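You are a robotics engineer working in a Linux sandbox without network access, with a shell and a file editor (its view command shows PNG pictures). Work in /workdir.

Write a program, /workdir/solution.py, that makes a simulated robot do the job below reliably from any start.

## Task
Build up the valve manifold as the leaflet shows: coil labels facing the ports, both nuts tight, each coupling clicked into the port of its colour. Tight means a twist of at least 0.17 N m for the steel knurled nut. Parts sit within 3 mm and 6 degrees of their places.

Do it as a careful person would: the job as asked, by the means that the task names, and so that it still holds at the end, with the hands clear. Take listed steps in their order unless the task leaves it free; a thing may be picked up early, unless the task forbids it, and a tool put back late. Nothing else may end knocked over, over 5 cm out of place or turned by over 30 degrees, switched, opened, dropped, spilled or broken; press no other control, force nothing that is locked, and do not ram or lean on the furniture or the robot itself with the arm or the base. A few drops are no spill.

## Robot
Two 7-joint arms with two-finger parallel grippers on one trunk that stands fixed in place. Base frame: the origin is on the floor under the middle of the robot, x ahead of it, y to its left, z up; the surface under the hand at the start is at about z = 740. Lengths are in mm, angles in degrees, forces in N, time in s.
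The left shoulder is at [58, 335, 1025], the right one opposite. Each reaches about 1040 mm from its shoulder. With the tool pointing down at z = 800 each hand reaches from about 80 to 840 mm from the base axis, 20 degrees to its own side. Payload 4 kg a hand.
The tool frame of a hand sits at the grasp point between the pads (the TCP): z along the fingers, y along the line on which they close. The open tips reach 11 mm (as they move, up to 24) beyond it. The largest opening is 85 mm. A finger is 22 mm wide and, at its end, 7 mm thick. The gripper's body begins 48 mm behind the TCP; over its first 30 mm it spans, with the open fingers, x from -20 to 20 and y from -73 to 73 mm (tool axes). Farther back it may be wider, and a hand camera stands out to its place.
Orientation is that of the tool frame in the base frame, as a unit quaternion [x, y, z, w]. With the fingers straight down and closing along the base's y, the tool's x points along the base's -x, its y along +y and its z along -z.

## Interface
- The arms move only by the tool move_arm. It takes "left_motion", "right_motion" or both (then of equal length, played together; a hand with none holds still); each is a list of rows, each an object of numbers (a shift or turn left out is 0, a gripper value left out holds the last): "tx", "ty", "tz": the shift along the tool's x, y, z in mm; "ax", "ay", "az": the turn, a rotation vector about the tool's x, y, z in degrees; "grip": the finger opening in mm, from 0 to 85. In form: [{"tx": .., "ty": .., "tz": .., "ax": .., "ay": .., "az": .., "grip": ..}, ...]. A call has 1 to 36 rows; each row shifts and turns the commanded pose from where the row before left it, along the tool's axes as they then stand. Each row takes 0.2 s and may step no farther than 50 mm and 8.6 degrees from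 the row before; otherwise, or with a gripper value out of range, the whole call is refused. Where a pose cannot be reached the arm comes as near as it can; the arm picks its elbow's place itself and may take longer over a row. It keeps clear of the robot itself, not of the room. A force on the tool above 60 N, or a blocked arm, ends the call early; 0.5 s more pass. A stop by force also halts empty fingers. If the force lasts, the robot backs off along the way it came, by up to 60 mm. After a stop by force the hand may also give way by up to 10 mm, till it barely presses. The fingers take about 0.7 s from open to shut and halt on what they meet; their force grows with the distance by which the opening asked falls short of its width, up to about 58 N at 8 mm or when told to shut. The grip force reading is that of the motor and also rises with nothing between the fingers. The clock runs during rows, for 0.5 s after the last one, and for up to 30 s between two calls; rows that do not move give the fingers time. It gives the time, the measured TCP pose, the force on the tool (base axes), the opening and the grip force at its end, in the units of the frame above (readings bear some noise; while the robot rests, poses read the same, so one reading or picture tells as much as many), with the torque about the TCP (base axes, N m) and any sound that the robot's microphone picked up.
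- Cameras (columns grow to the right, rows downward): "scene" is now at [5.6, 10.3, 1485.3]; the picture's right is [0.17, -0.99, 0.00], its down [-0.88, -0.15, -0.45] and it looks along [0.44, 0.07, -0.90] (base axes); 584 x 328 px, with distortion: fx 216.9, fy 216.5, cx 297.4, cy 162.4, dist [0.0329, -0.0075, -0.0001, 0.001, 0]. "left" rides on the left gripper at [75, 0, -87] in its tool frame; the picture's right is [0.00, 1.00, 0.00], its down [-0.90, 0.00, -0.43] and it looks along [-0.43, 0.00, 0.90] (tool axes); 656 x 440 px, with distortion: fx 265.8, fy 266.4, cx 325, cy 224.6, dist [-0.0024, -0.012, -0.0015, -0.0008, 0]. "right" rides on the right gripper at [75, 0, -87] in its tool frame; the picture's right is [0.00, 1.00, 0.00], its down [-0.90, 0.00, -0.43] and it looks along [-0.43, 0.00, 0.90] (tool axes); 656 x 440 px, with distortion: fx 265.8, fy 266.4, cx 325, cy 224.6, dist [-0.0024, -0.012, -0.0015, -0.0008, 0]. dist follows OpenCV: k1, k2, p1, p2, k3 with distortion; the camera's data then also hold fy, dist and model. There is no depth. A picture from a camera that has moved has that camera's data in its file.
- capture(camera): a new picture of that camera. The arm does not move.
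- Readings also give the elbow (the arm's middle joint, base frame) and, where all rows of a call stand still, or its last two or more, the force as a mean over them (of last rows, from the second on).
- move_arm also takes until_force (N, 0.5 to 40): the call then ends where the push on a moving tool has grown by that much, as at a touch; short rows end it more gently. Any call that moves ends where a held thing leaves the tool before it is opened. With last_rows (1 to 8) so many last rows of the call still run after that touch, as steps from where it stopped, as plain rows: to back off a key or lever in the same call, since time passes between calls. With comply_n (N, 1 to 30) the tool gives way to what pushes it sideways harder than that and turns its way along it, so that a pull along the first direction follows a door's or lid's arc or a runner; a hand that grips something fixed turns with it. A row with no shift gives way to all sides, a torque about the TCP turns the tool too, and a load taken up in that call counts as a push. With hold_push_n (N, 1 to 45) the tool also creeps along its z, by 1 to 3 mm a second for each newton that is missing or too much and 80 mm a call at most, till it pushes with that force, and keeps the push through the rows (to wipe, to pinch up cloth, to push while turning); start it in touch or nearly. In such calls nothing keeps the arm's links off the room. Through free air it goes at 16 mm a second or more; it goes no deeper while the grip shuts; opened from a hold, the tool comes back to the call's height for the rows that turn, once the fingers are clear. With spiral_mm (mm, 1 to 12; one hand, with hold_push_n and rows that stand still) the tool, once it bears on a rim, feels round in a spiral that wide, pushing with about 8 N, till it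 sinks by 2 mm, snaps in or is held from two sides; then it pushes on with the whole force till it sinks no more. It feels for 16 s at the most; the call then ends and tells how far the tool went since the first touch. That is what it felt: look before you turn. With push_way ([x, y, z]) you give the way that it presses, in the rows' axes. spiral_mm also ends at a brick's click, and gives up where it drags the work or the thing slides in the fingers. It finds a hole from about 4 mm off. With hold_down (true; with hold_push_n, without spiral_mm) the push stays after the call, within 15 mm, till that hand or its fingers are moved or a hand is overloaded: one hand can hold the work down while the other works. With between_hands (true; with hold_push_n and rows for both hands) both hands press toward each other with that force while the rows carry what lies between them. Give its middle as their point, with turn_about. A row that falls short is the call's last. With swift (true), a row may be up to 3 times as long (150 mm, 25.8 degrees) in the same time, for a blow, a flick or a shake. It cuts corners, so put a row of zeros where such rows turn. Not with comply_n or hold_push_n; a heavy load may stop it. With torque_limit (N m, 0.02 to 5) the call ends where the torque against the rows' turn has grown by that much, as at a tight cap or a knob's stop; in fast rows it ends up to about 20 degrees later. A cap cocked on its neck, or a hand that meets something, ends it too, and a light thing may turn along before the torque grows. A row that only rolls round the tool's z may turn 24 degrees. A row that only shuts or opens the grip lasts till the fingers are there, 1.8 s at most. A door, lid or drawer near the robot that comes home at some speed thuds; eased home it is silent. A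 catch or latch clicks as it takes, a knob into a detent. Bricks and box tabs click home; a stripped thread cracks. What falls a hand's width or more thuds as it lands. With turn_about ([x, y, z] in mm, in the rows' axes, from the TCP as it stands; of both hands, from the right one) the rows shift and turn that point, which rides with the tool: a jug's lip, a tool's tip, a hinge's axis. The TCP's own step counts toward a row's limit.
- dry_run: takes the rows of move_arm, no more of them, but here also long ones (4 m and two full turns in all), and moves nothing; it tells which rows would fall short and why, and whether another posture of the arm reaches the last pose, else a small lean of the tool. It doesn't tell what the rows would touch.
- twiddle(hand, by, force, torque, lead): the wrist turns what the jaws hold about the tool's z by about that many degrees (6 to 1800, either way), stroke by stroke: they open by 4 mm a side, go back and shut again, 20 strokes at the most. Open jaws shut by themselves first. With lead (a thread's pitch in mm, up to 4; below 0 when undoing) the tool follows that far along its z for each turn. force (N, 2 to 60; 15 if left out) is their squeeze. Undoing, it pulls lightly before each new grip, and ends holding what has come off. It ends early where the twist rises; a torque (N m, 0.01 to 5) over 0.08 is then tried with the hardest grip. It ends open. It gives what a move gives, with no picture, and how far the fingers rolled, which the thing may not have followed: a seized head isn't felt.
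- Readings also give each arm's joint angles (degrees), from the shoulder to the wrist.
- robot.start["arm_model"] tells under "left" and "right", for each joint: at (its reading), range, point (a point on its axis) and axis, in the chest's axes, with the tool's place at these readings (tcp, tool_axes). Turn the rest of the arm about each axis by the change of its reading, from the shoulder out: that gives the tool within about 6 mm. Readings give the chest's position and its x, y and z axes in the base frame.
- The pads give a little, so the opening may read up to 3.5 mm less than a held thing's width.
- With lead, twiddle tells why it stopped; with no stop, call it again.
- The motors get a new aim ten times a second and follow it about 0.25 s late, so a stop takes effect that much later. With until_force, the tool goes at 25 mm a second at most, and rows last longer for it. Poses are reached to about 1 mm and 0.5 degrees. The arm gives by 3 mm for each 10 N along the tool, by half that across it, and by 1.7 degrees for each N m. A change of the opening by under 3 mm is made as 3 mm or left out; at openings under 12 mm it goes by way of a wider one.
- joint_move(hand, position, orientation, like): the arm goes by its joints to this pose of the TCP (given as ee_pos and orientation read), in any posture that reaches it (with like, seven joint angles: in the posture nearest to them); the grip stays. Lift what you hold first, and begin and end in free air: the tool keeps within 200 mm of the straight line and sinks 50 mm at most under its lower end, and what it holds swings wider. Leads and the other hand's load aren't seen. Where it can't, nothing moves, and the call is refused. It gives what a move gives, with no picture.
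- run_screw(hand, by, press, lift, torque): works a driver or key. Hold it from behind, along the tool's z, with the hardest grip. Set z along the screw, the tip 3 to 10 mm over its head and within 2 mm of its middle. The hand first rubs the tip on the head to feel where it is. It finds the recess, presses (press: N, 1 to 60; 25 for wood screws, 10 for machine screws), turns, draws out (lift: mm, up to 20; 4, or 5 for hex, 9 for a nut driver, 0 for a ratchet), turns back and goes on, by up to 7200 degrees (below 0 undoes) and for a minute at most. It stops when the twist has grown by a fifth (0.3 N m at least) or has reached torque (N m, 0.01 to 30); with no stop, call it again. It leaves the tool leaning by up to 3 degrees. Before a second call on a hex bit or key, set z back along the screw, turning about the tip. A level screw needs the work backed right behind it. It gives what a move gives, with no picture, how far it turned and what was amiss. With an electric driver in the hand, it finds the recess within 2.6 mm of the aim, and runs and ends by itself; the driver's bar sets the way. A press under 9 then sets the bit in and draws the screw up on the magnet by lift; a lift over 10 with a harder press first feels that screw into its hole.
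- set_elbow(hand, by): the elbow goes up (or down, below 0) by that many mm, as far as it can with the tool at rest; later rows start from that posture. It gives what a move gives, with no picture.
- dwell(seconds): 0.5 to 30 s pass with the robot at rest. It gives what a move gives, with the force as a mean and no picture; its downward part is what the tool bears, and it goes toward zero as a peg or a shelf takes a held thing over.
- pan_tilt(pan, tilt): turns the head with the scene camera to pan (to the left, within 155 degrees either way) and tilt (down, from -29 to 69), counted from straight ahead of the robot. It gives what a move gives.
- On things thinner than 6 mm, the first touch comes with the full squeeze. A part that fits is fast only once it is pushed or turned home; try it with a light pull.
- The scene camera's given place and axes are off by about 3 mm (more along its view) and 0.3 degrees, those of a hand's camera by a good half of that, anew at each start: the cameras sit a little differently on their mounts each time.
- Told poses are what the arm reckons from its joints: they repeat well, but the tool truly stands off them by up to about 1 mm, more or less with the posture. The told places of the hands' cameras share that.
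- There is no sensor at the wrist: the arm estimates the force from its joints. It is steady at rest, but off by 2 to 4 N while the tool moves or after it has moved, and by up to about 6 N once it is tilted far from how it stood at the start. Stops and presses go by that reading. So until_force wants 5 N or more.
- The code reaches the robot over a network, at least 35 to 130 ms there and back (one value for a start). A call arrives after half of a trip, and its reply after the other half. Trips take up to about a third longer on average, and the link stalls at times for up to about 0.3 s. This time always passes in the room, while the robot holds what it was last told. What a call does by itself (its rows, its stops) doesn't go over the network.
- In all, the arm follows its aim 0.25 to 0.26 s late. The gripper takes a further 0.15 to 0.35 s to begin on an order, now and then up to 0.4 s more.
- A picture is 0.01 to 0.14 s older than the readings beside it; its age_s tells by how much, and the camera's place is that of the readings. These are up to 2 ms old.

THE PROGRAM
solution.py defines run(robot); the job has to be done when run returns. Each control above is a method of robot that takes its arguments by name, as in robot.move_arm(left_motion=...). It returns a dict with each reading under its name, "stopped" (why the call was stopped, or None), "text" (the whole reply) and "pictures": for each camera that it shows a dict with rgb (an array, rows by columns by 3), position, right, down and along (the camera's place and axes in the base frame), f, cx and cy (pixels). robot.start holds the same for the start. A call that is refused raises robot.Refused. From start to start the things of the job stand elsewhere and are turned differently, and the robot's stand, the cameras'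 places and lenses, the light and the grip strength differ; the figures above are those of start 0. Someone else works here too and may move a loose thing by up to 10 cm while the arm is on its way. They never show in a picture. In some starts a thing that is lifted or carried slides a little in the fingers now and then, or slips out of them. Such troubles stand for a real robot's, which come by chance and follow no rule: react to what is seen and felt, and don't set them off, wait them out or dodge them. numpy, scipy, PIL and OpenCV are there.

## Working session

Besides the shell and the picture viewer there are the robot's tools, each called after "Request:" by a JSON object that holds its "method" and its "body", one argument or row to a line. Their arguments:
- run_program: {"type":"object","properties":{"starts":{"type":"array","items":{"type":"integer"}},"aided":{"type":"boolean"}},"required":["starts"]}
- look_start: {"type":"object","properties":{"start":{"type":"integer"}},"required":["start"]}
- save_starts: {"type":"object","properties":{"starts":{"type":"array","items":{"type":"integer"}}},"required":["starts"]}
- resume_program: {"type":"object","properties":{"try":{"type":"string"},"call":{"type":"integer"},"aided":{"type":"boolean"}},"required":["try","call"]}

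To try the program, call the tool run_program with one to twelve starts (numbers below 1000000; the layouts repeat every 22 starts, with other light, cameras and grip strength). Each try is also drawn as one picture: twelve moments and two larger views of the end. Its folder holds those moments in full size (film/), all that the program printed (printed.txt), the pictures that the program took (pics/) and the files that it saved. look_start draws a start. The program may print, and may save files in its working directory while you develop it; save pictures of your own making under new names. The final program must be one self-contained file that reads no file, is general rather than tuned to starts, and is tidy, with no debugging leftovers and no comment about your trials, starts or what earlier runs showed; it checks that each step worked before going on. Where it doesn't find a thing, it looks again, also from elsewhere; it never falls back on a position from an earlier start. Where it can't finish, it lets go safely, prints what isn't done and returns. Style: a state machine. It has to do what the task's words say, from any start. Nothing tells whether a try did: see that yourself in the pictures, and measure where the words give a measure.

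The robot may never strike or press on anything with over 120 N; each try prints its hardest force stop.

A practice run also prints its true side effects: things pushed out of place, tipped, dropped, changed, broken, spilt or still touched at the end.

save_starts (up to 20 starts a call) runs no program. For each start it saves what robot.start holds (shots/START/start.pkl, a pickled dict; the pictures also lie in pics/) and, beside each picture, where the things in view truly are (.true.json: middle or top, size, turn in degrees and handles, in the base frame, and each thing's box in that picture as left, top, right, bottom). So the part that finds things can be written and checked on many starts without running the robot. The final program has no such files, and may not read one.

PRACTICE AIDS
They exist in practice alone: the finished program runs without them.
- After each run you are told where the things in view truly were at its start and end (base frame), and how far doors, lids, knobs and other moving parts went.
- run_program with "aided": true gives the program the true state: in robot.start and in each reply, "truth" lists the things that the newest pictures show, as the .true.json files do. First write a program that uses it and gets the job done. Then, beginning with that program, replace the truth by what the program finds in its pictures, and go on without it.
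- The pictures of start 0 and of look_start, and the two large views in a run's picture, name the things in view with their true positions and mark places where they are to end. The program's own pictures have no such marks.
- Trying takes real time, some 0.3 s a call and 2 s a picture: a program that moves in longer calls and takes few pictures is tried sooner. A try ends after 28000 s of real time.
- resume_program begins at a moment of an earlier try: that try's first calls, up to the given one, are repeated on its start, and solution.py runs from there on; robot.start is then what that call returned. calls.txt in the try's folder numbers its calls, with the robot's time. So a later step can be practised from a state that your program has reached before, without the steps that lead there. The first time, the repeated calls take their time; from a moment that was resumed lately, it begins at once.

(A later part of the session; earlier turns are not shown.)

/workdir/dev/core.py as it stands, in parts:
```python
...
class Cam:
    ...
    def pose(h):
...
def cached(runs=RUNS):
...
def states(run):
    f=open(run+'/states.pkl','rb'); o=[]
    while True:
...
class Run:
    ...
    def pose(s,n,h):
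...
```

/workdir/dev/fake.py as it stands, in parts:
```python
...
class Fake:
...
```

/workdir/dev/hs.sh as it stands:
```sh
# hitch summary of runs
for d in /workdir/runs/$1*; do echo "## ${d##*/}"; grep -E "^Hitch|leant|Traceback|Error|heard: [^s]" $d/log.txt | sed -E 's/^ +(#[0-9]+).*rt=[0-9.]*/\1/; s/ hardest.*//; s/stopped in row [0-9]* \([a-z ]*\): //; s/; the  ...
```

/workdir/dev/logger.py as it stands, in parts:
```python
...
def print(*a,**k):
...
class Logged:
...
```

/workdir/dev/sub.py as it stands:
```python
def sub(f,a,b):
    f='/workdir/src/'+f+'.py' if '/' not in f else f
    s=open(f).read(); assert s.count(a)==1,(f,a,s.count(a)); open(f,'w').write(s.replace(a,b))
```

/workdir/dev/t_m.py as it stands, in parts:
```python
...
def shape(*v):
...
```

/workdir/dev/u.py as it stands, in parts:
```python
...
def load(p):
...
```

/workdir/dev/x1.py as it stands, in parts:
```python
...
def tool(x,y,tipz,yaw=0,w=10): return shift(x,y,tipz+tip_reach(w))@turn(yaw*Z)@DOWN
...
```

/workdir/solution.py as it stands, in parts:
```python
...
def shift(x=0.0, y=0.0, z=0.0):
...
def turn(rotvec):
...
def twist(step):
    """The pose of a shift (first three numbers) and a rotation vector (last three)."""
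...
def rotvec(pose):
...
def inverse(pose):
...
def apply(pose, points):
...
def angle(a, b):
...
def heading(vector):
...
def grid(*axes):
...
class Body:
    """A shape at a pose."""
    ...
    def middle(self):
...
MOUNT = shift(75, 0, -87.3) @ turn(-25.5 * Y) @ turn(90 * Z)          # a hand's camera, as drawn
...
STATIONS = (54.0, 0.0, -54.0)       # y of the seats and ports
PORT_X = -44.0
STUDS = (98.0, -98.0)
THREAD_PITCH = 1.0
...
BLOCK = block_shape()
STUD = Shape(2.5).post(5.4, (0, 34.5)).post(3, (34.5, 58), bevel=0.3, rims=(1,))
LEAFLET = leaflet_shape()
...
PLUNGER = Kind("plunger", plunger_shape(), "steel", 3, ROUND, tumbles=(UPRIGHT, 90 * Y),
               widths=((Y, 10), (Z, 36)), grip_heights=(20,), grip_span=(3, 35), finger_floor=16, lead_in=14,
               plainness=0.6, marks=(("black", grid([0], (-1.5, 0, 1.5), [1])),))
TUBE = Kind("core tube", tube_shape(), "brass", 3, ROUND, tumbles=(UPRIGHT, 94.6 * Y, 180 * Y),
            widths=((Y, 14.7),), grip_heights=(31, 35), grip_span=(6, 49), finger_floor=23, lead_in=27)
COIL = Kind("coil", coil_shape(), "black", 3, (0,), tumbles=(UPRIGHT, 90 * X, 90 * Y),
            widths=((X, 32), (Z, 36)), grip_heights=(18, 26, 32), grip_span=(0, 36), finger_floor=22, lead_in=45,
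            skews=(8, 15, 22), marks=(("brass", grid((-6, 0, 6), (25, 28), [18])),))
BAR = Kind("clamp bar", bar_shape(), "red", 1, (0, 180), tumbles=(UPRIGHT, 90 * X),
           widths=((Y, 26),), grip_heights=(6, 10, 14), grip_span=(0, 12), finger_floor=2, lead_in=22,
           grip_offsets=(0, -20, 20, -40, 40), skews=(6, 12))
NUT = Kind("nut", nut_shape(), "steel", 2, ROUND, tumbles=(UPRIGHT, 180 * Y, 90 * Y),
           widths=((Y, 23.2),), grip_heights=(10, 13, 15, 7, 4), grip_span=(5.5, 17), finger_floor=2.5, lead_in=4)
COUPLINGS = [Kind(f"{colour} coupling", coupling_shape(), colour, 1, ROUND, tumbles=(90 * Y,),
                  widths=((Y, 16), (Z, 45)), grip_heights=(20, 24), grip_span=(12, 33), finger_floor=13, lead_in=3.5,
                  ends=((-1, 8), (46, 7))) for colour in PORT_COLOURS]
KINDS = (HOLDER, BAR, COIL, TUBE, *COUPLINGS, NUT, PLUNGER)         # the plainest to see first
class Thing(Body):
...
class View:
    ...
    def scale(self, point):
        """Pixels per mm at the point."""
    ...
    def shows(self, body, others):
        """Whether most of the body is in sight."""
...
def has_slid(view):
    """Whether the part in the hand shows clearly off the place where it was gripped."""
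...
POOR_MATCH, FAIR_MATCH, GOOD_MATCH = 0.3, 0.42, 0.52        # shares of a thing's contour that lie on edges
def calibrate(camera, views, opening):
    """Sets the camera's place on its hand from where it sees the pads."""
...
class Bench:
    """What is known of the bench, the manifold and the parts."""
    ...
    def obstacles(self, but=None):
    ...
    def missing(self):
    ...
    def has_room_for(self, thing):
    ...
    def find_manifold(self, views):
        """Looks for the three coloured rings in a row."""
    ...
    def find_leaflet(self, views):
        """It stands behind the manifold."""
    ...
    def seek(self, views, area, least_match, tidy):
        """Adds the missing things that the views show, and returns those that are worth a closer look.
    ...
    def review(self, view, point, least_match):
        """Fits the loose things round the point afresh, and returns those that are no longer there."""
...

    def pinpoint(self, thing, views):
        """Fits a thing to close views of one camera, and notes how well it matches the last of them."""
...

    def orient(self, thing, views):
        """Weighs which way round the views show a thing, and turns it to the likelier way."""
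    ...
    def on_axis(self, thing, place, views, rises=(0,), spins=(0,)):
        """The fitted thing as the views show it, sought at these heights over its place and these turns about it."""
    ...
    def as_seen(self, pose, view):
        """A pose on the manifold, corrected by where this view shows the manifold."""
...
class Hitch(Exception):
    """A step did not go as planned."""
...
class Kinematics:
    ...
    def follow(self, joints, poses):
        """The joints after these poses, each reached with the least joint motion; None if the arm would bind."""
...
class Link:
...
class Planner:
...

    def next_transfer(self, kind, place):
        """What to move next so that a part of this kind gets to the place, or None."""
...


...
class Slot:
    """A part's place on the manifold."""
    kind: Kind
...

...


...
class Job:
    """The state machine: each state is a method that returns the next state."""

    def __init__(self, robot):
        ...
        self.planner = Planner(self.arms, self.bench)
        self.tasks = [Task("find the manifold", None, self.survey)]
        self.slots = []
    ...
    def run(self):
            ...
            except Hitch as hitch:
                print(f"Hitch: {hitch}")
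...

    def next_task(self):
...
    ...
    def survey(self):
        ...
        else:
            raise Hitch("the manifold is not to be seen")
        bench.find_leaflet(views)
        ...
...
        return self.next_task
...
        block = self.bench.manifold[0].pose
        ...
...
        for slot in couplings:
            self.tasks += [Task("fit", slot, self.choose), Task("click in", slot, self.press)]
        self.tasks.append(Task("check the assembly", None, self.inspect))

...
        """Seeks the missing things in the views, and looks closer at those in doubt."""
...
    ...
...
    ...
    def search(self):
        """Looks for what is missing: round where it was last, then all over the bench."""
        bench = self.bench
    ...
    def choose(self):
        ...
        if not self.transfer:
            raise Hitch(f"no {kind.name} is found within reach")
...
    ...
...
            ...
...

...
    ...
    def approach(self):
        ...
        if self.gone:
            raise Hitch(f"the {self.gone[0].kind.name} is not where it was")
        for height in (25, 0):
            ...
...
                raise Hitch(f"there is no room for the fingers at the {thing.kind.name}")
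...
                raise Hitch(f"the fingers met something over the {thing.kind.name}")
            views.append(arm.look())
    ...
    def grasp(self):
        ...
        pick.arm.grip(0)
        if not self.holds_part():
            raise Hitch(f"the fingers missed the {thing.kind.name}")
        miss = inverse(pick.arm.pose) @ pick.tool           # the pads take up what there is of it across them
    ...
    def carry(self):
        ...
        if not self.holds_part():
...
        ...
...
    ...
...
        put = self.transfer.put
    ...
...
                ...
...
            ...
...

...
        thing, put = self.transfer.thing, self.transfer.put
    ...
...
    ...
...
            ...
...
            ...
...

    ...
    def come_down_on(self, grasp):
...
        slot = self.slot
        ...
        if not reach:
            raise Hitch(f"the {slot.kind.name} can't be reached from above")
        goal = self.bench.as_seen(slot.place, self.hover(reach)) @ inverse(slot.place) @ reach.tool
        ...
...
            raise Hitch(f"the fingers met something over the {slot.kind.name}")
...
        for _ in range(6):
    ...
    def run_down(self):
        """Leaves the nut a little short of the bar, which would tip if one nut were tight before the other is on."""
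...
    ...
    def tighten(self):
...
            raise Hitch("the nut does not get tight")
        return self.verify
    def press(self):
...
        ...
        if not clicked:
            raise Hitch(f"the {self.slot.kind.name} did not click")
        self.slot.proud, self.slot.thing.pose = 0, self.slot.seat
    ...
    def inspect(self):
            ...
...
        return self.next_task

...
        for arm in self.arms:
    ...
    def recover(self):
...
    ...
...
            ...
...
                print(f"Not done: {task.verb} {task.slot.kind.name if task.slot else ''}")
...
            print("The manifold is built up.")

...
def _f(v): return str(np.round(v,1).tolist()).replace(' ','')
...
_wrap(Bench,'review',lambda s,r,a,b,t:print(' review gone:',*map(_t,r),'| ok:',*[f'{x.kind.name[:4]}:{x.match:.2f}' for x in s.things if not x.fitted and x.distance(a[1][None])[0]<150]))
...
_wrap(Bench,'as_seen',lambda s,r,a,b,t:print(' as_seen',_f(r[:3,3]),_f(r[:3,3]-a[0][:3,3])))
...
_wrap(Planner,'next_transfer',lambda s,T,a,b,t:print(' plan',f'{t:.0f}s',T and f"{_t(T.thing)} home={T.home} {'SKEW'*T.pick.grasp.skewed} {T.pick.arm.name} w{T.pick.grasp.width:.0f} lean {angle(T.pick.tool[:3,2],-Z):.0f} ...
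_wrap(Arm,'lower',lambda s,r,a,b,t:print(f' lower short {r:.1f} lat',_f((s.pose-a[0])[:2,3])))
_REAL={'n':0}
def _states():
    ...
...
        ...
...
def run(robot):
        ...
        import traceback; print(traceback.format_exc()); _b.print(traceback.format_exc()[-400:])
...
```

```bash
cd /workdir && cat > src/70_job.py <<'E'
# ---------------------------------------------------------------- the job

SURVEY_XS, SURVEY_YS = (380, 510, 640), (-570, -400, -230, -60, 110, 280)
OVERTRAVEL = 8.0                    # a part is sent this far past its place, so that it is sure to land
TAPS = sorted(grid(np.arange(-3, 4) * 1.8, (-1.5, 0, 1.5), [0]), key=lambda tap: norm(tap * (1, 1.9, 0)))[:17]
ENOUGH_EVIDENCE = 0.2
NUT_TORQUE = 0.3                    # N m; tight is 0.17
CLICK_FORCE = 45.0                  # N, the most that a push fit needs
MOST_HITCHES = 10                   # in one task


def ring(radius, count):
    return radius * np.array([apply(turn(k * 360 / count * Z), X) for k in range(count)])


def square(point, half):
    return point[:2] - half, point[:2] + half


@dataclass(eq=False)
class Slot:
    """A part's place on the manifold."""
    kind: Kind
    seat: np.ndarray
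    stand_off: float = 0.0          # how far above the seat the part is set on, to be screwed or pushed home
    proud: float = 0.0              # how far above the seat it stands now
    thing: Thing = None

    @property
    def place(self):
        return shift(z=self.proud if self.thing else self.stand_off) @ self.seat


@dataclass(eq=False)
class Task:
    verb: str
    slot: Slot
    first_state: object
    hitches: int = 0
    done: bool = False


class Job:
    """The state machine: each state is a method that returns the next state."""

    def __init__(self, robot):
        link = Link(robot)
        self.arms = [Arm(link, "left"), Arm(link, "right")]
        self.bench = Bench()
        self.pilot = Pilot(self.arms, self.bench)
        self.planner = Planner(self.arms, self.bench)
        self.tasks = [Task("find the manifold", None, self.survey)]
        self.slots = []
        self.gone = []              # things that are no longer where they were
        self.transfer = None
        self.reach = None           # where a hand last went down among the parts
        self.load = None            # the part in the hand, in the tool's frame

    @property
    def task(self):
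        return next((task for task in self.tasks if not task.done), None)

    @property
    def slot(self):
        return self.task.slot

    def run(self):
        state = self.resume
        while state:
            try:
                state = state()
            except Hitch as hitch:
                print(f"Hitch: {hitch}")
                self.task.hitches += 1
                state = self.recover if self.task.hitches < 1.5 * MOST_HITCHES else self.finish

    def resume(self):
        if not self.task or self.task.hitches > MOST_HITCHES:
            return self.finish
        return self.search if self.gone else self.task.first_state

    def next_task(self):
        self.task.done, self.planner.failures = True, []
        return self.resume

    # -- finding things

    def survey(self):
        bench, views = self.bench, []
        for offset in ((0, 0, 0), (-60, -80, 0)):
            views += self.pilot.look_over(grid(SURVEY_XS, SURVEY_YS, [bench.height]) + offset)
            for arm in self.arms:
                arm.camera.pose = MOUNT
                calibrate(arm.camera, [view for view in views if view.camera is arm.camera][:6], arm.opening)
            bench.find_manifold(views)
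            if bench.manifold:
                break
        else:
            raise Hitch("the manifold is not to be seen")
        bench.find_leaflet(views)
        self.pilot.mark_lanes()
        views += self.pilot.look_over(grid([bench.area[1][0] - 110], SURVEY_YS, [bench.height]))
        self.sift(views, bench.area, tidy=True)
        self.list_tasks()
        return self.next_task

    def list_tasks(self):
        """The leaflet's steps, in its order."""
        block = self.bench.manifold[0].pose
        stack = [Slot(kind, block @ shift(0, y, z) @ turn(-90 * Z))
                 for kind, z in ((PLUNGER, -14), (TUBE, -5), (COIL, 0)) for y in STATIONS]
        stack.append(Slot(BAR, block @ shift(z=36) @ turn(90 * Z)))
        first, second = (Slot(NUT, block @ shift(0, y, 48), stand_off=6.2) for y in STUDS)
        couplings = [Slot(kind, block @ shift(PORT_X, self.bench.ports[kind.colour], -11.5), stand_off=8) for kind in COUPLINGS]
        self.slots = [*stack, first, second, *couplings]
        self.tasks += [Task("fit", slot, self.choose) for slot in stack]
        self.tasks += [Task("fit", first, self.choose), Task("run down", first, self.run_down), Task("fit", second, self.choose)]
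        self.tasks += [Task("tighten", slot, self.tighten) for slot in (second, first, second)]
        for slot in couplings:
            self.tasks += [Task("fit", slot, self.choose), Task("click in", slot, self.press)]
        self.tasks.append(Task("check the assembly", None, self.inspect))

    def sift(self, views, area, tidy=False):
        """Seeks the missing things in the views, and looks closer at those in doubt."""
        for thing in self.bench.seek(views, area, GOOD_MATCH, tidy):
            if thing.kind in self.bench.missing() and self.bench.has_room_for(thing):
                self.bench.seek(self.pilot.look_round(thing, 190), square(thing.middle, 130), FAIR_MATCH, tidy)

    def lose(self, thing):
        """Notes that a thing is no longer where it was."""
        self.bench.things = [other for other in self.bench.things if other is not thing]
        self.gone.append(thing)

    def search(self):
        """Looks for what is missing: round where it was last, then all over the bench."""
        bench = self.bench
        while self.gone:
            last = np.r_[self.gone.pop().middle[:2], bench.height]
            if bench.missing():
                self.sift(self.pilot.look_over(last + ring(80, 5)), square(last, 200))
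        if bench.missing():
            (near, right), (far, left) = bench.area
            points = grid(np.linspace(near + 90, far - 90, 5), np.linspace(right + 70, left - 70, 7), [bench.height])
            self.sift(self.pilot.look_over(points + ring(40, 5)[self.task.hitches % 5], 230), bench.area)
        return self.resume

    # -- moving a part

    def choose(self):
        kind = self.slot.kind
        self.transfer = self.planner.next_transfer(kind, self.slot.place)
        if not self.transfer:
            raise Hitch(f"no {kind.name} is found within reach")
        return self.approach if self.transfer.thing.sure else self.identify

    def identify(self):
        """Finds out from close by which end of a part is which."""
        thing = self.transfer.thing
        for distance in (150, 165, 180):
            self.bench.orient(thing, self.pilot.look_round(thing, distance))
            self.expect(thing)
            if thing.evidence > ENOUGH_EVIDENCE:
                break
        thing.sure = True
        return self.choose

    @property
    def least_match(self):
        """Under this a thing counts as gone; it sinks with each hitch, in case the thing only shows badly."""
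        return POOR_MATCH * 0.85 ** self.task.hitches

    def expect(self, thing):
        if thing.match < self.least_match * thing.kind.plainness:
            self.lose(thing)
            raise Hitch(f"the {thing.kind.name} is not where it was")

    def look_about(self):
        """Takes a picture, and checks that the things near the hand are where they were."""
        view = self.reach.arm.look(self.load)
        for thing in self.bench.review(view, self.reach.tool[:3, 3], self.least_match):
            self.lose(thing)
        return view

    def hover(self, reach):
        self.pilot.travel(reach.arm, reach.tool, HOVER, self.load, None if self.load else reach.opening)
        self.reach = reach
        return self.look_about()

    def approach(self):
        thing, pick = self.transfer.thing, self.transfer.pick
        arm, hold = pick.arm, inverse(thing.pose) @ pick.tool
        views = [self.hover(pick)]
        if self.gone:
            raise Hitch(f"the {self.gone[0].kind.name} is not where it was")
        for height in (25, 0):
            self.bench.pinpoint(thing, views)
            self.expect(thing)
            if self.planner.room(thing.pose @ hold, pick.opening - FINGER_PLAY, self.bench.obstacles(but=thing)).min() < 0:
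                raise Hitch(f"there is no room for the fingers at the {thing.kind.name}")
            if arm.lower(shift(z=height) @ thing.pose @ hold, step=5) > 2.5:
                raise Hitch(f"the fingers met something over the {thing.kind.name}")
            views.append(arm.look())
        self.bench.pinpoint(thing, views)
        if thing.kind.plainness == 1:
            self.expect(thing)
        pick.tool = thing.pose @ hold
        return self.grasp

    def grasp(self):
        thing, pick = self.transfer.thing, self.transfer.pick
        self.bench.things.remove(thing)
        self.load = Body(thing.shape, inverse(pick.grasp.hold))
        pick.arm.grip(0)
        if not self.holds_part():
            raise Hitch(f"the fingers missed the {thing.kind.name}")
        miss = inverse(pick.arm.pose) @ pick.tool           # the pads take up what there is of it across them
        self.load.pose = twist((miss[0, 3], 0, miss[2, 3], 0, rotvec(miss)[1], 0)) @ self.load.pose
        pick.arm.lift(HOVER)
        return self.carry

    def holds_part(self):
        pick = self.transfer.pick
        return abs(pick.arm.opening - pick.grasp.width) < (14 if pick.grasp.skewed else 2.5)

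    def carry(self):
        put, kind = self.transfer.put, self.transfer.thing.kind
        view = self.hover(put)
        if not self.holds_part():
            raise Hitch(f"the {kind.name} has slipped out")
        if not self.transfer.home:
            return self.put_down
        if kind.lead_in < 10 and has_slid(view):            # so short a way in can't be felt without knowing the grasp
            raise Hitch(f"the {kind.name} has slid in the fingers")
        put.tool = self.bench.as_seen(put.tool @ inverse(put.grasp.hold), view) @ put.grasp.hold
        return self.insert

    def descend(self, height):
        """Brings the part in the hand to just over that height above its goal; returns the tool's pose at the goal."""
        put = self.transfer.put
        goal = put.tool @ inverse(self.load.pose @ put.grasp.hold)
        for spare in (10, 5):
            put.arm.move(shift(z=height + spare) @ goal, step=12)
        return goal

    def put_down(self):
        thing, put = self.transfer.thing, self.transfer.put
        put.arm.lower(shift(z=-OVERTRAVEL) @ self.descend(0), step=2)
        self.let_go(put.tool @ inverse(put.grasp.hold))
        self.look_about()
        return self.resume

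    def insert(self):
        """Lowers the part into its place; where it lands on a rim, it is tried again a little to one side."""
        thing, arm, slot = self.transfer.thing, self.transfer.put.arm, self.slot
        goal = self.descend(thing.kind.lead_in)
        for tap in apply(turn((heading(goal[:3, 1]) - 90) * Z), TAPS):
            short = arm.lower(shift(*tap - OVERTRAVEL * Z) @ goal, step=2) - OVERTRAVEL
            if short < 2 - OVERTRAVEL and slot.stand_off:
                thing.sure, thing.evidence = False, -ENOUGH_EVIDENCE
                raise Hitch(f"the {thing.kind.name} goes in too far, as if it were upside down")
            if short < min(5.5, thing.kind.lead_in / 2):
                slot.thing, slot.proud, thing.fitted = thing, slot.stand_off, True
                self.let_go(slot.place)
                return self.verify
            arm.lift(arm.pose[2, 3] - arm.aim[2, 3] + 5)
        raise Hitch(f"the {thing.kind.name} does not go into its place")

    def let_go(self, pose):
        """Eases the push, opens the fingers and rises, leaving the part at that pose."""
        thing, put = self.transfer.thing, self.transfer.put
        put.arm.follow([shift(z=put.arm.pose[2, 3] - put.arm.aim[2, 3]) @ put.arm.aim])
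        put.arm.grip(put.opening)
        thing.pose, self.load = pose, None
        self.bench.things.append(thing)
        put.arm.lift(HOVER)

    def sits(self, slot, views, **ranges):
        """Whether the views show the slot's part in its place; and the part as they show it."""
        place = self.bench.as_seen(slot.place, views[0]) if views else slot.place
        part = self.bench.on_axis(slot.thing, place, views, **ranges)
        off = inverse(place) @ part.pose
        part.pose = slot.place @ off
        return part.match > FAIR_MATCH and abs(off[2, 3]) < 2.8 and abs(rotvec(off)[2]) < 4.5, part

    def verify(self):
        return self.next_task if self.sits(self.slot, [self.reach.arm.look()])[0] else self.examine

    def examine(self):
        """Looks from all sides at a part that may not be in its place. If it isn't, the work on it is done again."""
        slot, thing = self.slot, self.slot.thing
        sits, part = self.sits(slot, self.pilot.look_round(thing), rises=range(-8, 20, 2), spins=range(-30, 31, 6))
        if sits:
            return self.next_task
        if part.match > FAIR_MATCH and self.task.first_state != self.choose:
            slot.proud, thing.pose = max(0, part.pose[2, 3] - slot.seat[2, 3]), part.pose
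            raise Hitch(f"the {thing.kind.name} stands {slot.proud:.1f} mm over its seat")
        slot.thing, thing.fitted, thing.pose = None, False, part.pose
        for task in self.tasks:
            task.done &= task.slot is not slot
        if part.match <= FAIR_MATCH:
            self.lose(thing)
        raise Hitch(f"the {thing.kind.name} does not sit in its place")

    # -- fastening

    def come_down_on(self, grasp):
        """Brings the open fingers round the part in the slot, from straight above; returns the arm."""
        slot = self.slot
        reach = cheapest(self.planner.reaches([grasp], slot.kind, slot.place, self.bench.obstacles(but=slot.thing)))
        if not reach:
            raise Hitch(f"the {slot.kind.name} can't be reached from above")
        goal = self.bench.as_seen(slot.place, self.hover(reach)) @ inverse(slot.place) @ reach.tool
        reach.arm.move(shift(z=22) @ goal, step=12)
        if reach.arm.lower(goal, step=4) > 4:
            raise Hitch(f"the fingers met something over the {slot.kind.name}")
        return reach.arm

    def turn_nut(self, arm, way):
        """Turns the nut down by about that many mm; tells whether it got tight."""
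        for _ in range(6):
            rolled, tight = arm.twiddle(min(900, way / THREAD_PITCH * 360), NUT_TORQUE)
            way -= rolled / 360 * THREAD_PITCH
            self.slot.proud = 0 if tight else max(0, self.slot.proud - rolled / 360 * THREAD_PITCH)
            if tight or way < 0.2:
                break
        self.slot.thing.pose = self.slot.place
        arm.lift(HOVER)
        return tight

    def run_down(self):
        """Leaves the nut a little short of the bar, which would tip if one nut were tight before the other is on."""
        self.turn_nut(self.come_down_on(NUT_GRASP), max(0.1, self.slot.proud - 0.7))
        return self.verify

    def tighten(self):
        if not self.turn_nut(self.come_down_on(NUT_GRASP), self.slot.proud + 3):
            raise Hitch("the nut does not get tight")
        return self.verify

    def press(self):
        """The finger tips, shut on the barb, push on the coupling's shoulder till it clicks."""
        arm = self.come_down_on(BARB_GRASP)
        arm.grip(0)
        start = arm.aim
        clicked = arm.push(CLICK_FORCE + 6)
        arm.follow([start] * 3)
        arm.grip(self.reach.opening)
        arm.lift(HOVER)
        if not clicked:
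            raise Hitch(f"the {self.slot.kind.name} did not click")
        self.slot.proud, self.slot.thing.pose = 0, self.slot.seat
        return self.verify

    # -- ending

    def inspect(self):
        views = self.pilot.look_over([apply(self.bench.manifold[0].pose, (PORT_X, y, 20)) for y in (110, 35, -35, -110)], 200)
        for slot in self.slots:
            if slot.kind not in (PLUNGER, TUBE) and not self.sits(slot, views)[0]:
                print(f"A {slot.kind.name} does not seem to sit in its place.")
        return self.next_task

    def back_off(self):
        """Raises any hand that is down among the parts."""
        for arm in self.arms:
            if not self.pilot.is_clear(arm, [arm.pose], self.load, margin=15):
                arm.lift(HOVER)

    def recover(self):
        """Gets the hands free and clear. A part still held is put down; one that fell is looked for."""
        transfer = self.transfer
        if transfer:
            self.planner.failures.append((transfer.pick.arm, transfer.pick.grasp))
        if self.load and self.holds_part():
            self.back_off()
            aside = self.planner.set_aside(transfer.thing, [transfer.pick]) if transfer.home or transfer.put is transfer.pick else None
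            self.transfer = aside or Transfer(0, transfer.thing, transfer.pick, transfer.pick, False)
            return self.carry
        if self.load:
            thing, arm = transfer.thing, transfer.pick.arm
            thing.pose, self.load = arm.pose @ self.load.pose, None
            arm.grip(transfer.pick.grasp.width + FINGER_PLAY)
            if transfer.home and norm((thing.pose - self.slot.place)[:2, 3]) < 12:
                self.slot.thing, self.slot.proud, thing.fitted = thing, self.slot.stand_off, True
                thing.pose = self.slot.place
                self.bench.things.append(thing)
                self.back_off()
                return self.examine
            self.lose(thing)
        elif self.reach and self.reach.arm.opening < self.reach.opening - 5:
            self.reach.arm.grip(self.reach.opening)
        self.back_off()
        return self.search if self.slots and self.task.hitches <= MOST_HITCHES else self.resume

    def finish(self):
        """Lets go of what is still held, takes the hands away and tells how far the job got."""
        with suppress(Hitch):
            if self.load:
                arm = self.transfer.pick.arm
                arm.lower(shift(z=self.bench.height - arm.aim[2, 3]) @ arm.aim, step=4)
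                self.let_go(arm.pose @ self.load.pose)
        for arm in self.arms:
            with suppress(Hitch):
                self.back_off()
                self.pilot.park(arm)
        for task in self.tasks:
            if not task.done:
                print(f"Not done: {task.verb} {task.slot.kind.name if task.slot else ''}")
        if not self.task:
            print("The manifold is built up.")


def run(robot):
    Job(robot).run()
E
python3 - <<'E'
import sys; sys.path.insert(0,'/workdir/dev')
from sub import sub
sub('00_head','import re\n','import re\nfrom contextlib import suppress\n')
sub('60_plan','''def level_grasp(''','''NUT_GRASP = grasp_from_above(6, 23.2)
BARB_GRASP = grasp_from_above(34.5, 7.7)


def level_grasp(''')
E
cat > dev/x4.py <<'E'

def _wrap(cls,name,after):
    f=getattr(cls,name)
    def g(s,*a,**k):
        before=[x.pose.copy() for x in a if isinstance(x,Body)]; t=_time.process_time()
        r=f(s,*a,**k); after(s,r,a,before,_time.process_time()-t); return r
    g.__name__=name; setattr(cls,name,g)
def _f(v): return str(np.round(v,1).tolist()).replace(' ','')
def _t(t): return f'{t.kind.name}{_f(t.middle)}/{angle(t.pose[:3,2],Z):.0f}:{t.match:.2f}'
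_wrap(Bench,'seek',lambda s,r,a,b,t:print(' seek',len(a[0]),f'{t:.0f}s','missing',[k.name for k in s.missing()],'doubts',*map(_t,r[:3]),'| last',*map(_t,s.things[-2:])))
_wrap(Bench,'review',lambda s,r,a,b,t:print(' review gone:',*map(_t,r),'| ok:',*[f'{x.kind.name[:4]}:{x.match:.2f}' for x in s.things if not x.fitted and x.distance(a[1][None])[0]<150]))
_wrap(Bench,'pinpoint',lambda s,r,a,b,t:print(' pinpoint',_t(a[0]),'moved',_f(a[0].middle-apply(b[0],a[0].shape.middle))))
_wrap(Bench,'orient',lambda s,r,a,b,t:print(' orient',len(a[1]),_t(a[0]),f'ev {a[0].evidence:.2f}','FLIP'*int(a[0].pose[:3,2]@b[0][:3,2]<0)))
_wrap(Bench,'as_seen',lambda s,r,a,b,t:print(' as_seen',_f(r[:3,3]),_f(r[:3,3]-a[0][:3,3])))
_wrap(Job,'sits',lambda s,r,a,b,t:print(' SITS',r[0],len(a[1]),a[0].kind.name,f'{r[1].match:.2f}',_f((inverse(a[0].place)@r[1].pose)[:3,3]),_f(rotvec(inverse(a[0].place)@r[1].pose))))
_wrap(Planner,'next_transfer',lambda s,T,a,b,t:print(' plan',f'{t:.0f}s',T and f"{_t(T.thing)} home={T.home} {'SKEW'*T.pick.grasp.skewed} {T.pick.arm.name} w{T.pick.grasp.width:.0f} lean {angle(T.pick.tool[:3,2],-Z):.0f}/{angle(T.put.tool[:3,2],-Z):.0f} cost {T.pick.cost:.1f},{T.put.cost:.1f} to {_f(T.put.tool[:3,3])}"))
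_wrap(Arm,'lower',lambda s,r,a,b,t:print(f' lower short {r:.1f} lat',_f((s.pose-a[0])[:2,3])))
_REAL={'n':0}
def _states():
    import inspect
    for name,f in list(vars(Job).items()):
        if inspect.isfunction(f) and len(inspect.signature(f).parameters)==1 and name not in('run','holds_part','resume','look_about','back_off','list_tasks','next_task'):
            def mk(f,name):
                def g(s):
                    sl=s.task and s.slot
                    print('==',name,s.task.verb if s.task else '',sl.kind.name if sl else '')
                    _pickle.dump(dict(n=_REAL['r'].n,state=name,things=[(t.kind.name,t.pose,t.fitted) for t in s.bench.things],block=[b.pose for b in s.bench.manifold],leaflet=[b.pose for b in s.bench.leaflet],cams={a.name:a.camera.pose for a in s.arms},load=s.load and s.load.pose,
                        thing=s.transfer and (s.transfer.thing.kind.name,s.transfer.thing.pose),home=s.transfer and s.transfer.home,arm=s.transfer and s.transfer.pick.arm.name,slot=sl and sl.place,ports=s.bench.ports,done=[t.done for t in s.tasks],proud=[t.proud for t in s.slots],aims={a.name:a.aim for a in s.arms}),_REAL['f']); _REAL['f'].flush()
                    if sl and sl.kind.name==DEV_STOP and name=='choose': return None
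                    if DEV_SKIP_NUTS and name in('run_down','tighten'): return s.next_task
                    if DEV_DROP and name=='carry' and _REAL['rng'].random()<DEV_DROP and s.task.hitches<2: _REAL['drop']=_REAL['rng'].random()
                    try: return f(s)
                    finally: _REAL['drop']=None
                return g
            setattr(Job,name,mk(f,name))
    glide=Arm.glide
    def dglide(s,poses,**k):
        j=_REAL['job']
        if _REAL.get('drop') is None or s is not j.transfer.pick.arm: return glide(s,poses,**k)
        glide(s,poses[:1+int(_REAL['drop']*len(poses))],**k); s.grip(s.opening+12); s.grip(0); raise Hitch('DEV DROP '+j.transfer.thing.kind.name+_f(s.pose[:3,3]))
    Arm.glide=dglide
_states()
def _restore(job,st):
    B=job.bench; K={k.name:k for k in KINDS}; M=np.array(st['block'][0])
    B.manifold=[Body(sh,np.array(p)) for sh,p in zip((BLOCK,STUD,STUD),st['block'])]; B.leaflet=[Body(LEAFLET,np.array(p)) for p in st['leaflet']]; B.height=M[2,3]-30; B.wall=M[1,3]+700; B.ports=st['ports']; B.area=M[:2,3]+(-380,-520),M[:2,3]+(260,540)
    for k,p,f in st['things']: t=Thing(K[k],np.array(p)); t.fitted=f; B.things.append(t)
    for a in job.arms: a.camera.pose=np.array(st['cams'][a.name]); a.aim=np.array(st['aims'][a.name])
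    job.pilot.mark_lanes(); job.list_tasks()
    for t,d in zip(job.tasks,st['done']): t.done=d
    for sl,p in zip(job.slots,st['proud']): sl.proud=p; sl.thing=next((t for t in B.things if t.fitted and t.kind is sl.kind and norm((t.pose-sl.seat)[:2,3])<8),None)
def run(robot):
    r=_REAL['r']=Logged(robot); _REAL['f']=open('states.pkl','wb'); job=_REAL['job']=Job(r); _REAL['rng']=np.random.default_rng()
    if DEV_RESUME: _restore(job,DEV_RESUME)
    try: job.run()
    except Exception:
        import traceback; print(traceback.format_exc()); _b.print(traceback.format_exc()[-400:])
    _b.print('tasks left',sum(not t.done for t in job.tasks),'hitches',sum(t.hitches for t in job.tasks))
E
cat > dev/mk.sh <<'E'
# usage: mk.sh [stop kind] [skip nuts] [drop chance] [run:call to resume from]
cd /workdir; (cat src/*.py dev/logger.py; echo "DEV_STOP='$1'; DEV_SKIP_NUTS=${2:-0}; DEV_DROP=${3:-0}"; if [ -n "$4" ]; then python3 dev/st.py $4; else echo DEV_RESUME=None; fi; cat dev/x4.py) > solution.py; python3 -c "import solution"
E
cat > dev/st.py <<'E'
from core import *
run,n=sys.argv[1].split(':'); st=[s for s in states('runs/'+run) if s['n']==int(n)][-1]
def L(x): return {k:L(v) for k,v in x.items()} if isinstance(x,dict) else [L(v) for v in x] if isinstance(x,(list,tuple)) else x.tolist() if isinstance(x,(np.ndarray,np.generic)) else x
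print('DEV_RESUME=',L(st))
E
bash dev/mk.sh none 0 && cat > dev/t_lr.py <<'E'
from core import *
exec(open('dev/fake.py').read())
for run,V,B,th in cached(eval(sys.argv[1])):
    B.things=th; M=B.manifold[0].pose; B.area=M[:2, 3] + (-380, -520), M[:2, 3] + (260, 540)
    F=Fake(run); L=Link(F); arms=[Arm(L,'left'),Arm(L,'right')]; P=Pilot(arms,B); o=[]; t0=time.time()
    for t in [t for t in th if not t.sure]+[Thing(PLUNGER,M@shift(0,54,-14)),Thing(NUT,M@shift(0,-98,54))]:
        v=P.look_round(t,150); o.append(f"{t.kind.name[:3]}{len(v)}/{sum(x.shows(t,B.obstacles(t)) for x in v)}:{np.mean([x.scale(t.middle) for x in v]):.1f}")
    print(run,*o,F.calls,F.swings,round(time.time()-t0))
E
timeout 500 python3 dev/t_lr.py "[0,2,3,7,11,12,18,20,21]"
```

```text
0 blu4/4:1.9 red4/4:1.9 gre4/4:1.9 nut4/4:1.6 nut4/4:1.9 plu4/0:1.9 nut4/4:1.9 39 5 1
2 blu4/4:1.8 red4/2:1.7 gre4/4:1.7 nut4/4:1.9 nut4/4:2.2 plu4/0:1.8 nut4/4:1.9 48 9 1
3 blu4/4:1.9 red4/2:1.9 gre4/4:1.9 nut4/4:2.0 nut4/4:2.0 plu4/0:1.9 nut4/4:1.9 42 5 1
7 blu4/4:1.9 red4/4:1.8 gre4/4:1.7 nut4/4:1.8 nut4/4:1.7 plu4/0:2.0 nut4/4:1.9 34 2 1
11 plu4/4:1.7 blu4/4:1.9 red4/4:1.9 gre4/4:1.9 nut4/4:1.6 nut4/4:1.9 plu4/0:1.9 nut4/4:1.9 39 2 1
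12 blu4/4:1.9 red4/4:1.9 gre4/4:1.5 nut4/4:1.9 nut4/4:1.8 plu4/0:1.8 nut4/4:1.9 37 3 1
18 plu4/4:2.0 blu4/4:1.9 red4/4:1.7 gre4/4:2.1 nut4/4:1.9 nut4/4:2.0 plu4/0:2.0 nut4/4:1.9 39 1 1
20 blu4/4:1.9 red4/4:1.6 gre4/4:1.9 nut4/4:2.2 nut4/4:1.9 plu4/0:2.1 nut4/4:1.9 36 2 1
21 blu3/3:1.9 red4/4:2.0 nut4/4:1.9 nut4/3:1.7 gre4/4:1.6 plu4/0:2.0 nut4/4:2.0 40 6 1
```

Request:
{"method": "run_program", "body": {
  "starts": [11,18,3,20,5,7],
  "aided": true
}}

```text
start 11: the program ran to its end; ended at 624 s after 350 calls; force stops 0; side effects: none; picture: runs/017_start11/film.png
truly, at the start (base frame, mm): valve plunger middle [471.0, -107.0, 758.0], turned -92.0 degrees; brass core tube middle [698.0, 214.0, 765.0], turned -119.0 degrees; black solenoid coil middle [435.0, -183.0, 758.0], turned 84.0 degrees; valve plunger middle [529.0, -109.0, 745.0], turned 80.0 degrees; brass core tube middle [695.0, 102.0, 765.0], turned -172.0 degrees; black solenoid coil middle [755.0, -468.0, 758.0], turned 16.0 degrees; valve plunger middle [709.0, -68.0, 758.0], turned -103.0 degrees; brass core tube middle [752.0, -89.0, 765.0], turned 4.0 degrees; black solenoid coil middle [440.0, -265.0, 758.0], turned 89.0 degrees; red clamp bar middle [683.0, -206.0, 746.0], turned -93.0 degrees; blue outlet coupling middle [486.0, -45.0, 748.0], turned -164.0 degrees; red outlet coupling middle [466.0, 115.0, 748.0], turned 96.0 degrees; green outlet coupling middle [652.0, 166.0, 748.0], turned 75.0 degrees; steel knurled nut middle [768.0, -35.0, 748.0], turned 25.0 degrees; steel knurled nut middle [614.0, -394.0, 748.0], turned -47.0 degrees; valve parts holder middle [555.0, 95.0, 749.0], turned -90.0 degrees
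truly, at the end (base frame, mm): brass core tube middle [617.0, -160.0, 790.0], turned -169.0 degrees; black solenoid coil middle [624.0, -105.0, 788.0], turned -90.0 degrees; brass core tube middle [617.0, -214.0, 790.0], turned -82.0 degrees; black solenoid coil middle [752.0, -184.0, 756.0], turned 24.0 degrees; brass core tube middle [617.0, -105.0, 790.0], turned 4.0 degrees; black solenoid coil middle [623.0, -160.0, 788.0], turned -90.0 degrees; red clamp bar middle [360.0, 14.0, 746.0], turned -60.0 degrees; blue outlet coupling middle [486.0, -45.0, 748.0], turned -164.0 degrees; red outlet coupling middle [466.0, 115.0, 748.0], turned 96.0 degrees; green outlet coupling middle [434.0, 16.0, 748.0], turned 149.0 degrees; steel knurled nut middle [768.0, -35.0, 748.0], turned 25.0 degrees; steel knurled nut middle [614.0, -394.0, 748.0], turned -47.0 degrees; valve parts holder middle [555.0, 95.0, 749.0], turned -90.0 degrees
tasks left 15 hitches 15

start 18: the program ran to its end; ended at 1308 s after 570 calls; force stops 0; side effects: none; picture: runs/017_start18/film.png
truly, at the start (base frame, mm): valve plunger middle [411.0, -86.0, 758.0], turned 17.0 degrees; brass core tube middle [389.0, 33.0, 765.0], turned 129.0 degrees; black solenoid coil middle [500.0, -49.0, 758.0], turned 157.0 degrees; valve plunger middle [707.0, -176.0, 758.0], turned -59.0 degrees; brass core tube middle [547.0, -110.0, 765.0], turned -5.0 degrees; black solenoid coil middle [546.0, -371.0, 758.0], turned 86.0 degrees; valve plunger middle [702.0, 68.0, 745.0], turned 101.0 degrees; brass core tube middle [635.0, -343.0, 765.0], turned -133.0 degrees; black solenoid coil middle [791.0, -430.0, 758.0], turned 25.0 degrees; red clamp bar middle [749.0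, -108.0, 746.0], turned 89.0 degrees; blue outlet coupling middle [610.0, 242.0, 748.0], turned -126.0 degrees; red outlet coupling middle [573.0, -166.0, 748.0], turned 33.0 degrees; green outlet coupling middle [732.0, 98.0, 748.0], turned 104.0 degrees; steel knurled nut middle [735.0, -365.0, 748.0], turned -78.0 degrees; steel knurled nut middle [807.0, -345.0, 748.0], turned 43.0 degrees; valve parts holder middle [624.0, 107.0, 749.0], turned -71.0 degrees
truly, at the end (base frame, mm): brass core tube middle [667.0, -214.0, 790.0], turned 115.0 degrees; black solenoid coil middle [674.0, -107.0, 788.0], turned -90.0 degrees; brass core tube middle [667.0, -160.0, 790.0], turned -20.0 degrees; black solenoid coil middle [673.0, -160.0, 788.0], turned -90.0 degrees; brass core tube middle [667.0, -106.0, 790.0], turned -103.0 degrees; black solenoid coil middle [674.0, -213.0, 788.0], turned -90.0 degrees; red clamp bar middle [667.0, -160.0, 812.0], turned 90.0 degrees; blue outlet coupling middle [623.0, -106.0, 781.0], turned -180.0 degrees; red outlet coupling middle [623.0, -160.0, 781.0], turned -180.0 degrees; green outlet coupling middle [623.0, -214.0, 781.0], turned -102.0 degrees; steel knurled nut middle [667.0, -62.0, 826.0], turned -84.0 degrees; steel knurled nut middle [667.0, -258.0, 826.0], turned 71.0 degrees; valve parts holder middle [624.0, 107.0, 749.0], turned -71.0 degrees
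tasks left 0 hitches 0

start 3: the program ran to its end; ended at 1259 s after 510 calls; force stops 0; side effects: none; picture: runs/017_start3/film.png
truly, at the start (base frame, mm): valve plunger middle [390.0, 43.0, 758.0], turned 82.0 degrees; brass core tube middle [774.0, -102.0, 765.0], turned 8.0 degrees; black solenoid coil middle [453.0, -142.0, 758.0], turned -19.0 degrees; valve plunger middle [605.0, 247.0, 763.0], turned 125.0 degrees; brass core tube middle [485.0, 27.0, 765.0], turned 54.0 degrees; black solenoid coil middle [707.0, -404.0, 758.0], turned -169.0 degrees; valve plunger middle [541.0, 66.0, 758.0], turned 47.0 degrees; brass core tube middle [528.0, -50.0, 765.0], turned 111.0 degrees; black solenoid coil middle [495.0, -431.0, 758.0], turned -158.0 degrees; red clamp bar middle [695.0, -30.0, 746.0], turned 101.0 degrees; blue outlet coupling middle [459.0, 166.0, 748.0], turned 27.0 degrees; red outlet coupling middle [616.0, 107.0, 748.0], turned 86.0 degrees; green outlet coupling middle [484.0, 284.0, 748.0], turned 119.0 degrees; steel knurled nut middle [555.0, -410.0, 748.0], turned 170.0 degrees; steel knurled nut middle [686.0, -237.0, 748.0], turned 40.0 degrees; valve parts holder middle [612.0, 195.0, 749.0], turned -108.0 degrees
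truly, at the end (base frame, mm): brass core tube middle [617.0, -165.0, 790.0], turned -68.0 degrees; black solenoid coil middle [624.0, -165.0, 788.0], turned -90.0 degrees; brass core tube middle [618.0, -56.0, 790.0], turned 54.0 degrees; black solenoid coil middle [624.0, -56.0, 788.0], turned -90.0 degrees; brass core tube middle [617.0, -110.0, 790.0], turned 111.0 degrees; black solenoid coil middle [624.0, -111.0, 788.0], turned -90.0 degrees; red clamp bar middle [617.0, -111.0, 812.0], turned 90.0 degrees; blue outlet coupling middle [572.0, -56.0, 781.0], turned 179.0 degrees; red outlet coupling middle [573.0, -110.0, 781.0], turned 12.0 degrees; green outlet coupling middle [572.0, -164.0, 781.0], turned 179.0 degrees; steel knurled nut middle [617.0, -208.0, 826.0], turned 171.0 degrees; steel knurled nut middle [617.0, -12.0, 826.0], turned 77.0 degrees; valve parts holder middle [612.0, 195.0, 749.0], turned -108.0 degrees
tasks left 0 hitches 0

start 20: the program ran to its end; ended at 265 s after 139 calls; force stops 0; side effects: none; picture: runs/017_start20/film.png
truly, at the start (base frame, mm): valve plunger middle [714.0, 67.0, 758.0], turned 116.0 degrees; brass core tube middle [487.0, -46.0, 765.0], turned 0.0 degrees; black solenoid coil middle [826.0, -252.0, 758.0], turned 27.0 degrees; valve plunger middle [462.0, 2.0, 758.0], turned 128.0 degrees; brass core tube middle [796.0, -116.0, 765.0], turned -80.0 degrees; black solenoid coil middle [424.0, -360.0, 758.0], turned -147.0 degrees; valve plunger middle [656.0, 215.0, 758.0], turned -80.0 degrees; brass core tube middle [587.0, -213.0, 765.0], turned 97.0 degrees; black solenoid coil middle [591.0, -356.0, 758.0], turned -51.0 degrees; red clamp bar middle [732.0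, -231.0, 746.0], turned 82.0 degrees; blue outlet coupling middle [790.0, 89.0, 748.0], turned -144.0 degrees; red outlet coupling middle [812.0, -184.0, 748.0], turned -37.0 degrees; green outlet coupling middle [450.0, 83.0, 748.0], turned 31.0 degrees; steel knurled nut middle [524.0, -224.0, 748.0], turned -177.0 degrees; steel knurled nut middle [595.0, -567.0, 748.0], turned 64.0 degrees; valve parts holder middle [605.0, 95.0, 749.0], turned -90.0 degrees
truly, at the end (base frame, mm): brass core tube middle [487.0, -46.0, 765.0], turned 0.0 degrees; black solenoid coil middle [826.0, -252.0, 758.0], turned 27.0 degrees; brass core tube middle [796.0, -116.0, 765.0], turned -80.0 degrees; black solenoid coil middle [424.0, -360.0, 758.0], turned -147.0 degrees; brass core tube middle [461.0, 209.0, 765.0], turned 172.0 degrees; black solenoid coil middle [591.0, -356.0, 758.0], turned -51.0 degrees; red clamp bar middle [388.0, -30.0, 746.0], turned 120.0 degrees; blue outlet coupling middle [790.0, 89.0, 748.0], turned -144.0 degrees; red outlet coupling middle [812.0, -184.0, 748.0], turned -37.0 degrees; green outlet coupling middle [450.0, 83.0, 748.0], turned 31.0 degrees; steel knurled nut middle [524.0, -224.0, 748.0], turned -177.0 degrees; steel knurled nut middle [595.0, -567.0, 748.0], turned 64.0 degrees; valve parts holder middle [605.0, 95.0, 749.0], turned -90.0 degrees
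tasks left 21 hitches 11

start 5: the program ran to its end; ended at 2233 s after 1319 calls; force stops 0; side effects: none; picture: runs/017_start5/film.png
truly, at the start (base frame, mm): valve plunger middle [726.0, 112.0, 758.0], turned -44.0 degrees; brass core tube middle [539.0, -117.0, 765.0], turned -99.0 degrees; black solenoid coil middle [666.0, -313.0, 758.0], turned -56.0 degrees; valve plunger middle [496.0, -55.0, 758.0], turned 10.0 degrees; brass core tube middle [547.0, -52.0, 765.0], turned 98.0 degrees; black solenoid coil middle [623.0, -441.0, 758.0], turned 81.0 degrees; valve plunger middle [678.0, 322.0, 758.0], turned 124.0 degrees; brass core tube middle [463.0, 113.0, 765.0], turned 119.0 degrees; black solenoid coil middle [462.0, -187.0, 758.0], turned -84.0 degrees; red clamp bar middle [775.0, -166.0, 746.0], turned 90.0 degrees; blue outlet coupling middle [456.0, 39.0, 748.0], turned -165.0 degrees; red outlet coupling middle [810.0, 251.0, 748.0], turned -82.0 degrees; green outlet coupling middle [543.0, 23.0, 748.0], turned 30.0 degrees; steel knurled nut middle [796.0, -329.0, 748.0], turned 174.0 degrees; steel knurled nut middle [575.0, -277.0, 748.0], turned -17.0 degrees; valve parts holder middle [605.0, 145.0, 749.0], turned -90.0 degrees
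truly, at the end (base frame, mm): black solenoid coil middle [674.0, -110.0, 788.0], turned -90.0 degrees; black solenoid coil middle [673.0, -164.0, 788.0], turned -90.0 degrees; black solenoid coil middle [673.0, -56.0, 788.0], turned -90.0 degrees; red clamp bar middle [668.0, -110.0, 812.0], turned 90.0 degrees; blue outlet coupling middle [626.0, -56.0, 790.0], turned -180.0 degrees; red outlet coupling middle [623.0, -110.0, 781.0], turned -169.0 degrees; green outlet coupling middle [623.0, -164.0, 781.0], turned 163.0 degrees; steel knurled nut middle [667.0, -208.0, 826.0], turned 146.0 degrees; steel knurled nut middle [667.0, -12.0, 827.0], turned 110.0 degrees; valve parts holder middle [605.0, 145.0, 749.0], turned -90.0 degrees
tasks left 3 hitches 12

start 7: the program ran to its end; ended at 1429 s after 599 calls; force stops 0; side effects: none; picture: runs/017_start7/film.png
truly, at the start (base frame, mm): valve plunger middle [512.0, 35.0, 758.0], turned -49.0 degrees; brass core tube middle [761.0, 38.0, 765.0], turned -21.0 degrees; black solenoid coil middle [568.0, -419.0, 758.0], turned -88.0 degrees; valve plunger middle [823.0, 96.0, 758.0], turned 111.0 degrees; brass core tube middle [412.0, -121.0, 765.0], turned 149.0 degrees; black solenoid coil middle [512.0, -224.0, 758.0], turned -98.0 degrees; valve plunger middle [482.0, -143.0, 758.0], turned 86.0 degrees; brass core tube middle [578.0, 193.0, 765.0], turned 70.0 degrees; black solenoid coil middle [688.0, -543.0, 758.0], turned 72.0 degrees; red clamp bar middle [736.0, -228.0, 746.0], turned 88.0 degrees; blue outlet coupling middle [693.0, 31.0, 748.0], turned -112.0 degrees; red outlet coupling middle [685.0, -36.0, 748.0], turned 50.0 degrees; green outlet coupling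 middle [514.0, -64.0, 748.0], turned -139.0 degrees; steel knurled nut middle [598.0, -369.0, 748.0], turned -160.0 degrees; steel knurled nut middle [690.0, -462.0, 748.0], turned -58.0 degrees; valve parts holder middle [605.0, 45.0, 749.0], turned -90.0 degrees
truly, at the end (base frame, mm): brass core tube middle [667.0, -210.0, 790.0], turned -20.0 degrees; black solenoid coil middle [674.0, -156.0, 788.0], turned -90.0 degrees; brass core tube middle [667.0, -156.0, 790.0], turned 120.0 degrees; black solenoid coil middle [673.0, -210.0, 788.0], turned -90.0 degrees; brass core tube middle [667.0, -264.0, 790.0], turned -54.0 degrees; black solenoid coil middle [674.0, -264.0, 788.0], turned -90.0 degrees; red clamp bar middle [667.0, -211.0, 812.0], turned 90.0 degrees; blue outlet coupling middle [622.0, -156.0, 781.0], turned 180.0 degrees; red outlet coupling middle [623.0, -210.0, 781.0], turned 33.0 degrees; green outlet coupling middle [623.0, -264.0, 781.0], turned -178.0 degrees; steel knurled nut middle [667.0, -308.0, 826.0], turned 168.0 degrees; steel knurled nut middle [667.0, -112.0, 827.0], turned -8.0 degrees; valve parts holder middle [605.0, 45.0, 749.0], turned -90.0 degrees
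tasks left 0 hitches 1
```

```bash
cd /workdir; bash dev/hs.sh 017 7; grep -h "^ orient" runs/017*/log.txt | sed -E 's/\[[^]]*\]//; s/ orient //; s/ coupling//' | paste -sd';' | cut -c1-1500
```

```text
## 017_start11
      1 Hitch: joint_move was refused: it found no way there; nothing moved
      1 Hitch: the right hand was stopped: the held thing left the tool
      1 Hitch: the green coupling is not where it was
      1 Hitch: the right hand was stopped: the held thing left the tool
     11 Hitch: no coil is found within reach
## 017_start18
## 017_start20
     11 Hitch: no plunger is found within reach
## 017_start3
## 017_start5
      1 Hitch: the green coupling is not where it was
      1 Hitch: the blue coupling does not sit in its place
     10 Hitch: no blue coupling is found within reach
## 017_start7
      1 Hitch: the left hand was stopped: the held thing left the tool
4 plunger/90:0.54 ev 0.59 ;4 green/90:0.58 ev 0.37 ;4 core tube/95:0.77 ev 1.09 ;4 plunger/90:0.67 ev 0.70 ;4 nut/0:0.75 ev 0.81 ;4 nut/0:0.74 ev 0.94 ;4 green/90:0.60 ev 0.37 ;4 green/90:0.65 ev 0.43 ;4 red/90:0.56 ev 0.26 ;4 blue/90:0.67 ev 0.38 ;4 nut/0:0.79 ev 1.06 ;4 nut/0:0.82 ev 1.23 ;4 green/90:0.62 ev 0.37 ;4 red/90:0.58 ev 0.27 ;4 blue/90:0.61 ev 0.33 ;4 nut/0:0.78 ev 0.88 ;4 nut/0:0.79 ev 0.96 ;4 green/90:0.38 ev 0.30 ;4 green/90:0.68 ev 0.55 ;4 red/90:0.67 ev 0.40 ;4 blue/90:0.68 ev 0.42 ;4 core tube/95:0.79 ev 1.35 ;4 nut/0:0.79 ev 0.95 ;4 nut/0:0.79 ev 1.09 ;4 green/90:0.66 ev 0.51 ;4 red/90:0.62 ev 0.44 ;4 red/90:0.65 ev 0.36 FLIP;4 blue/90:0.64 ev 0.37 
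```

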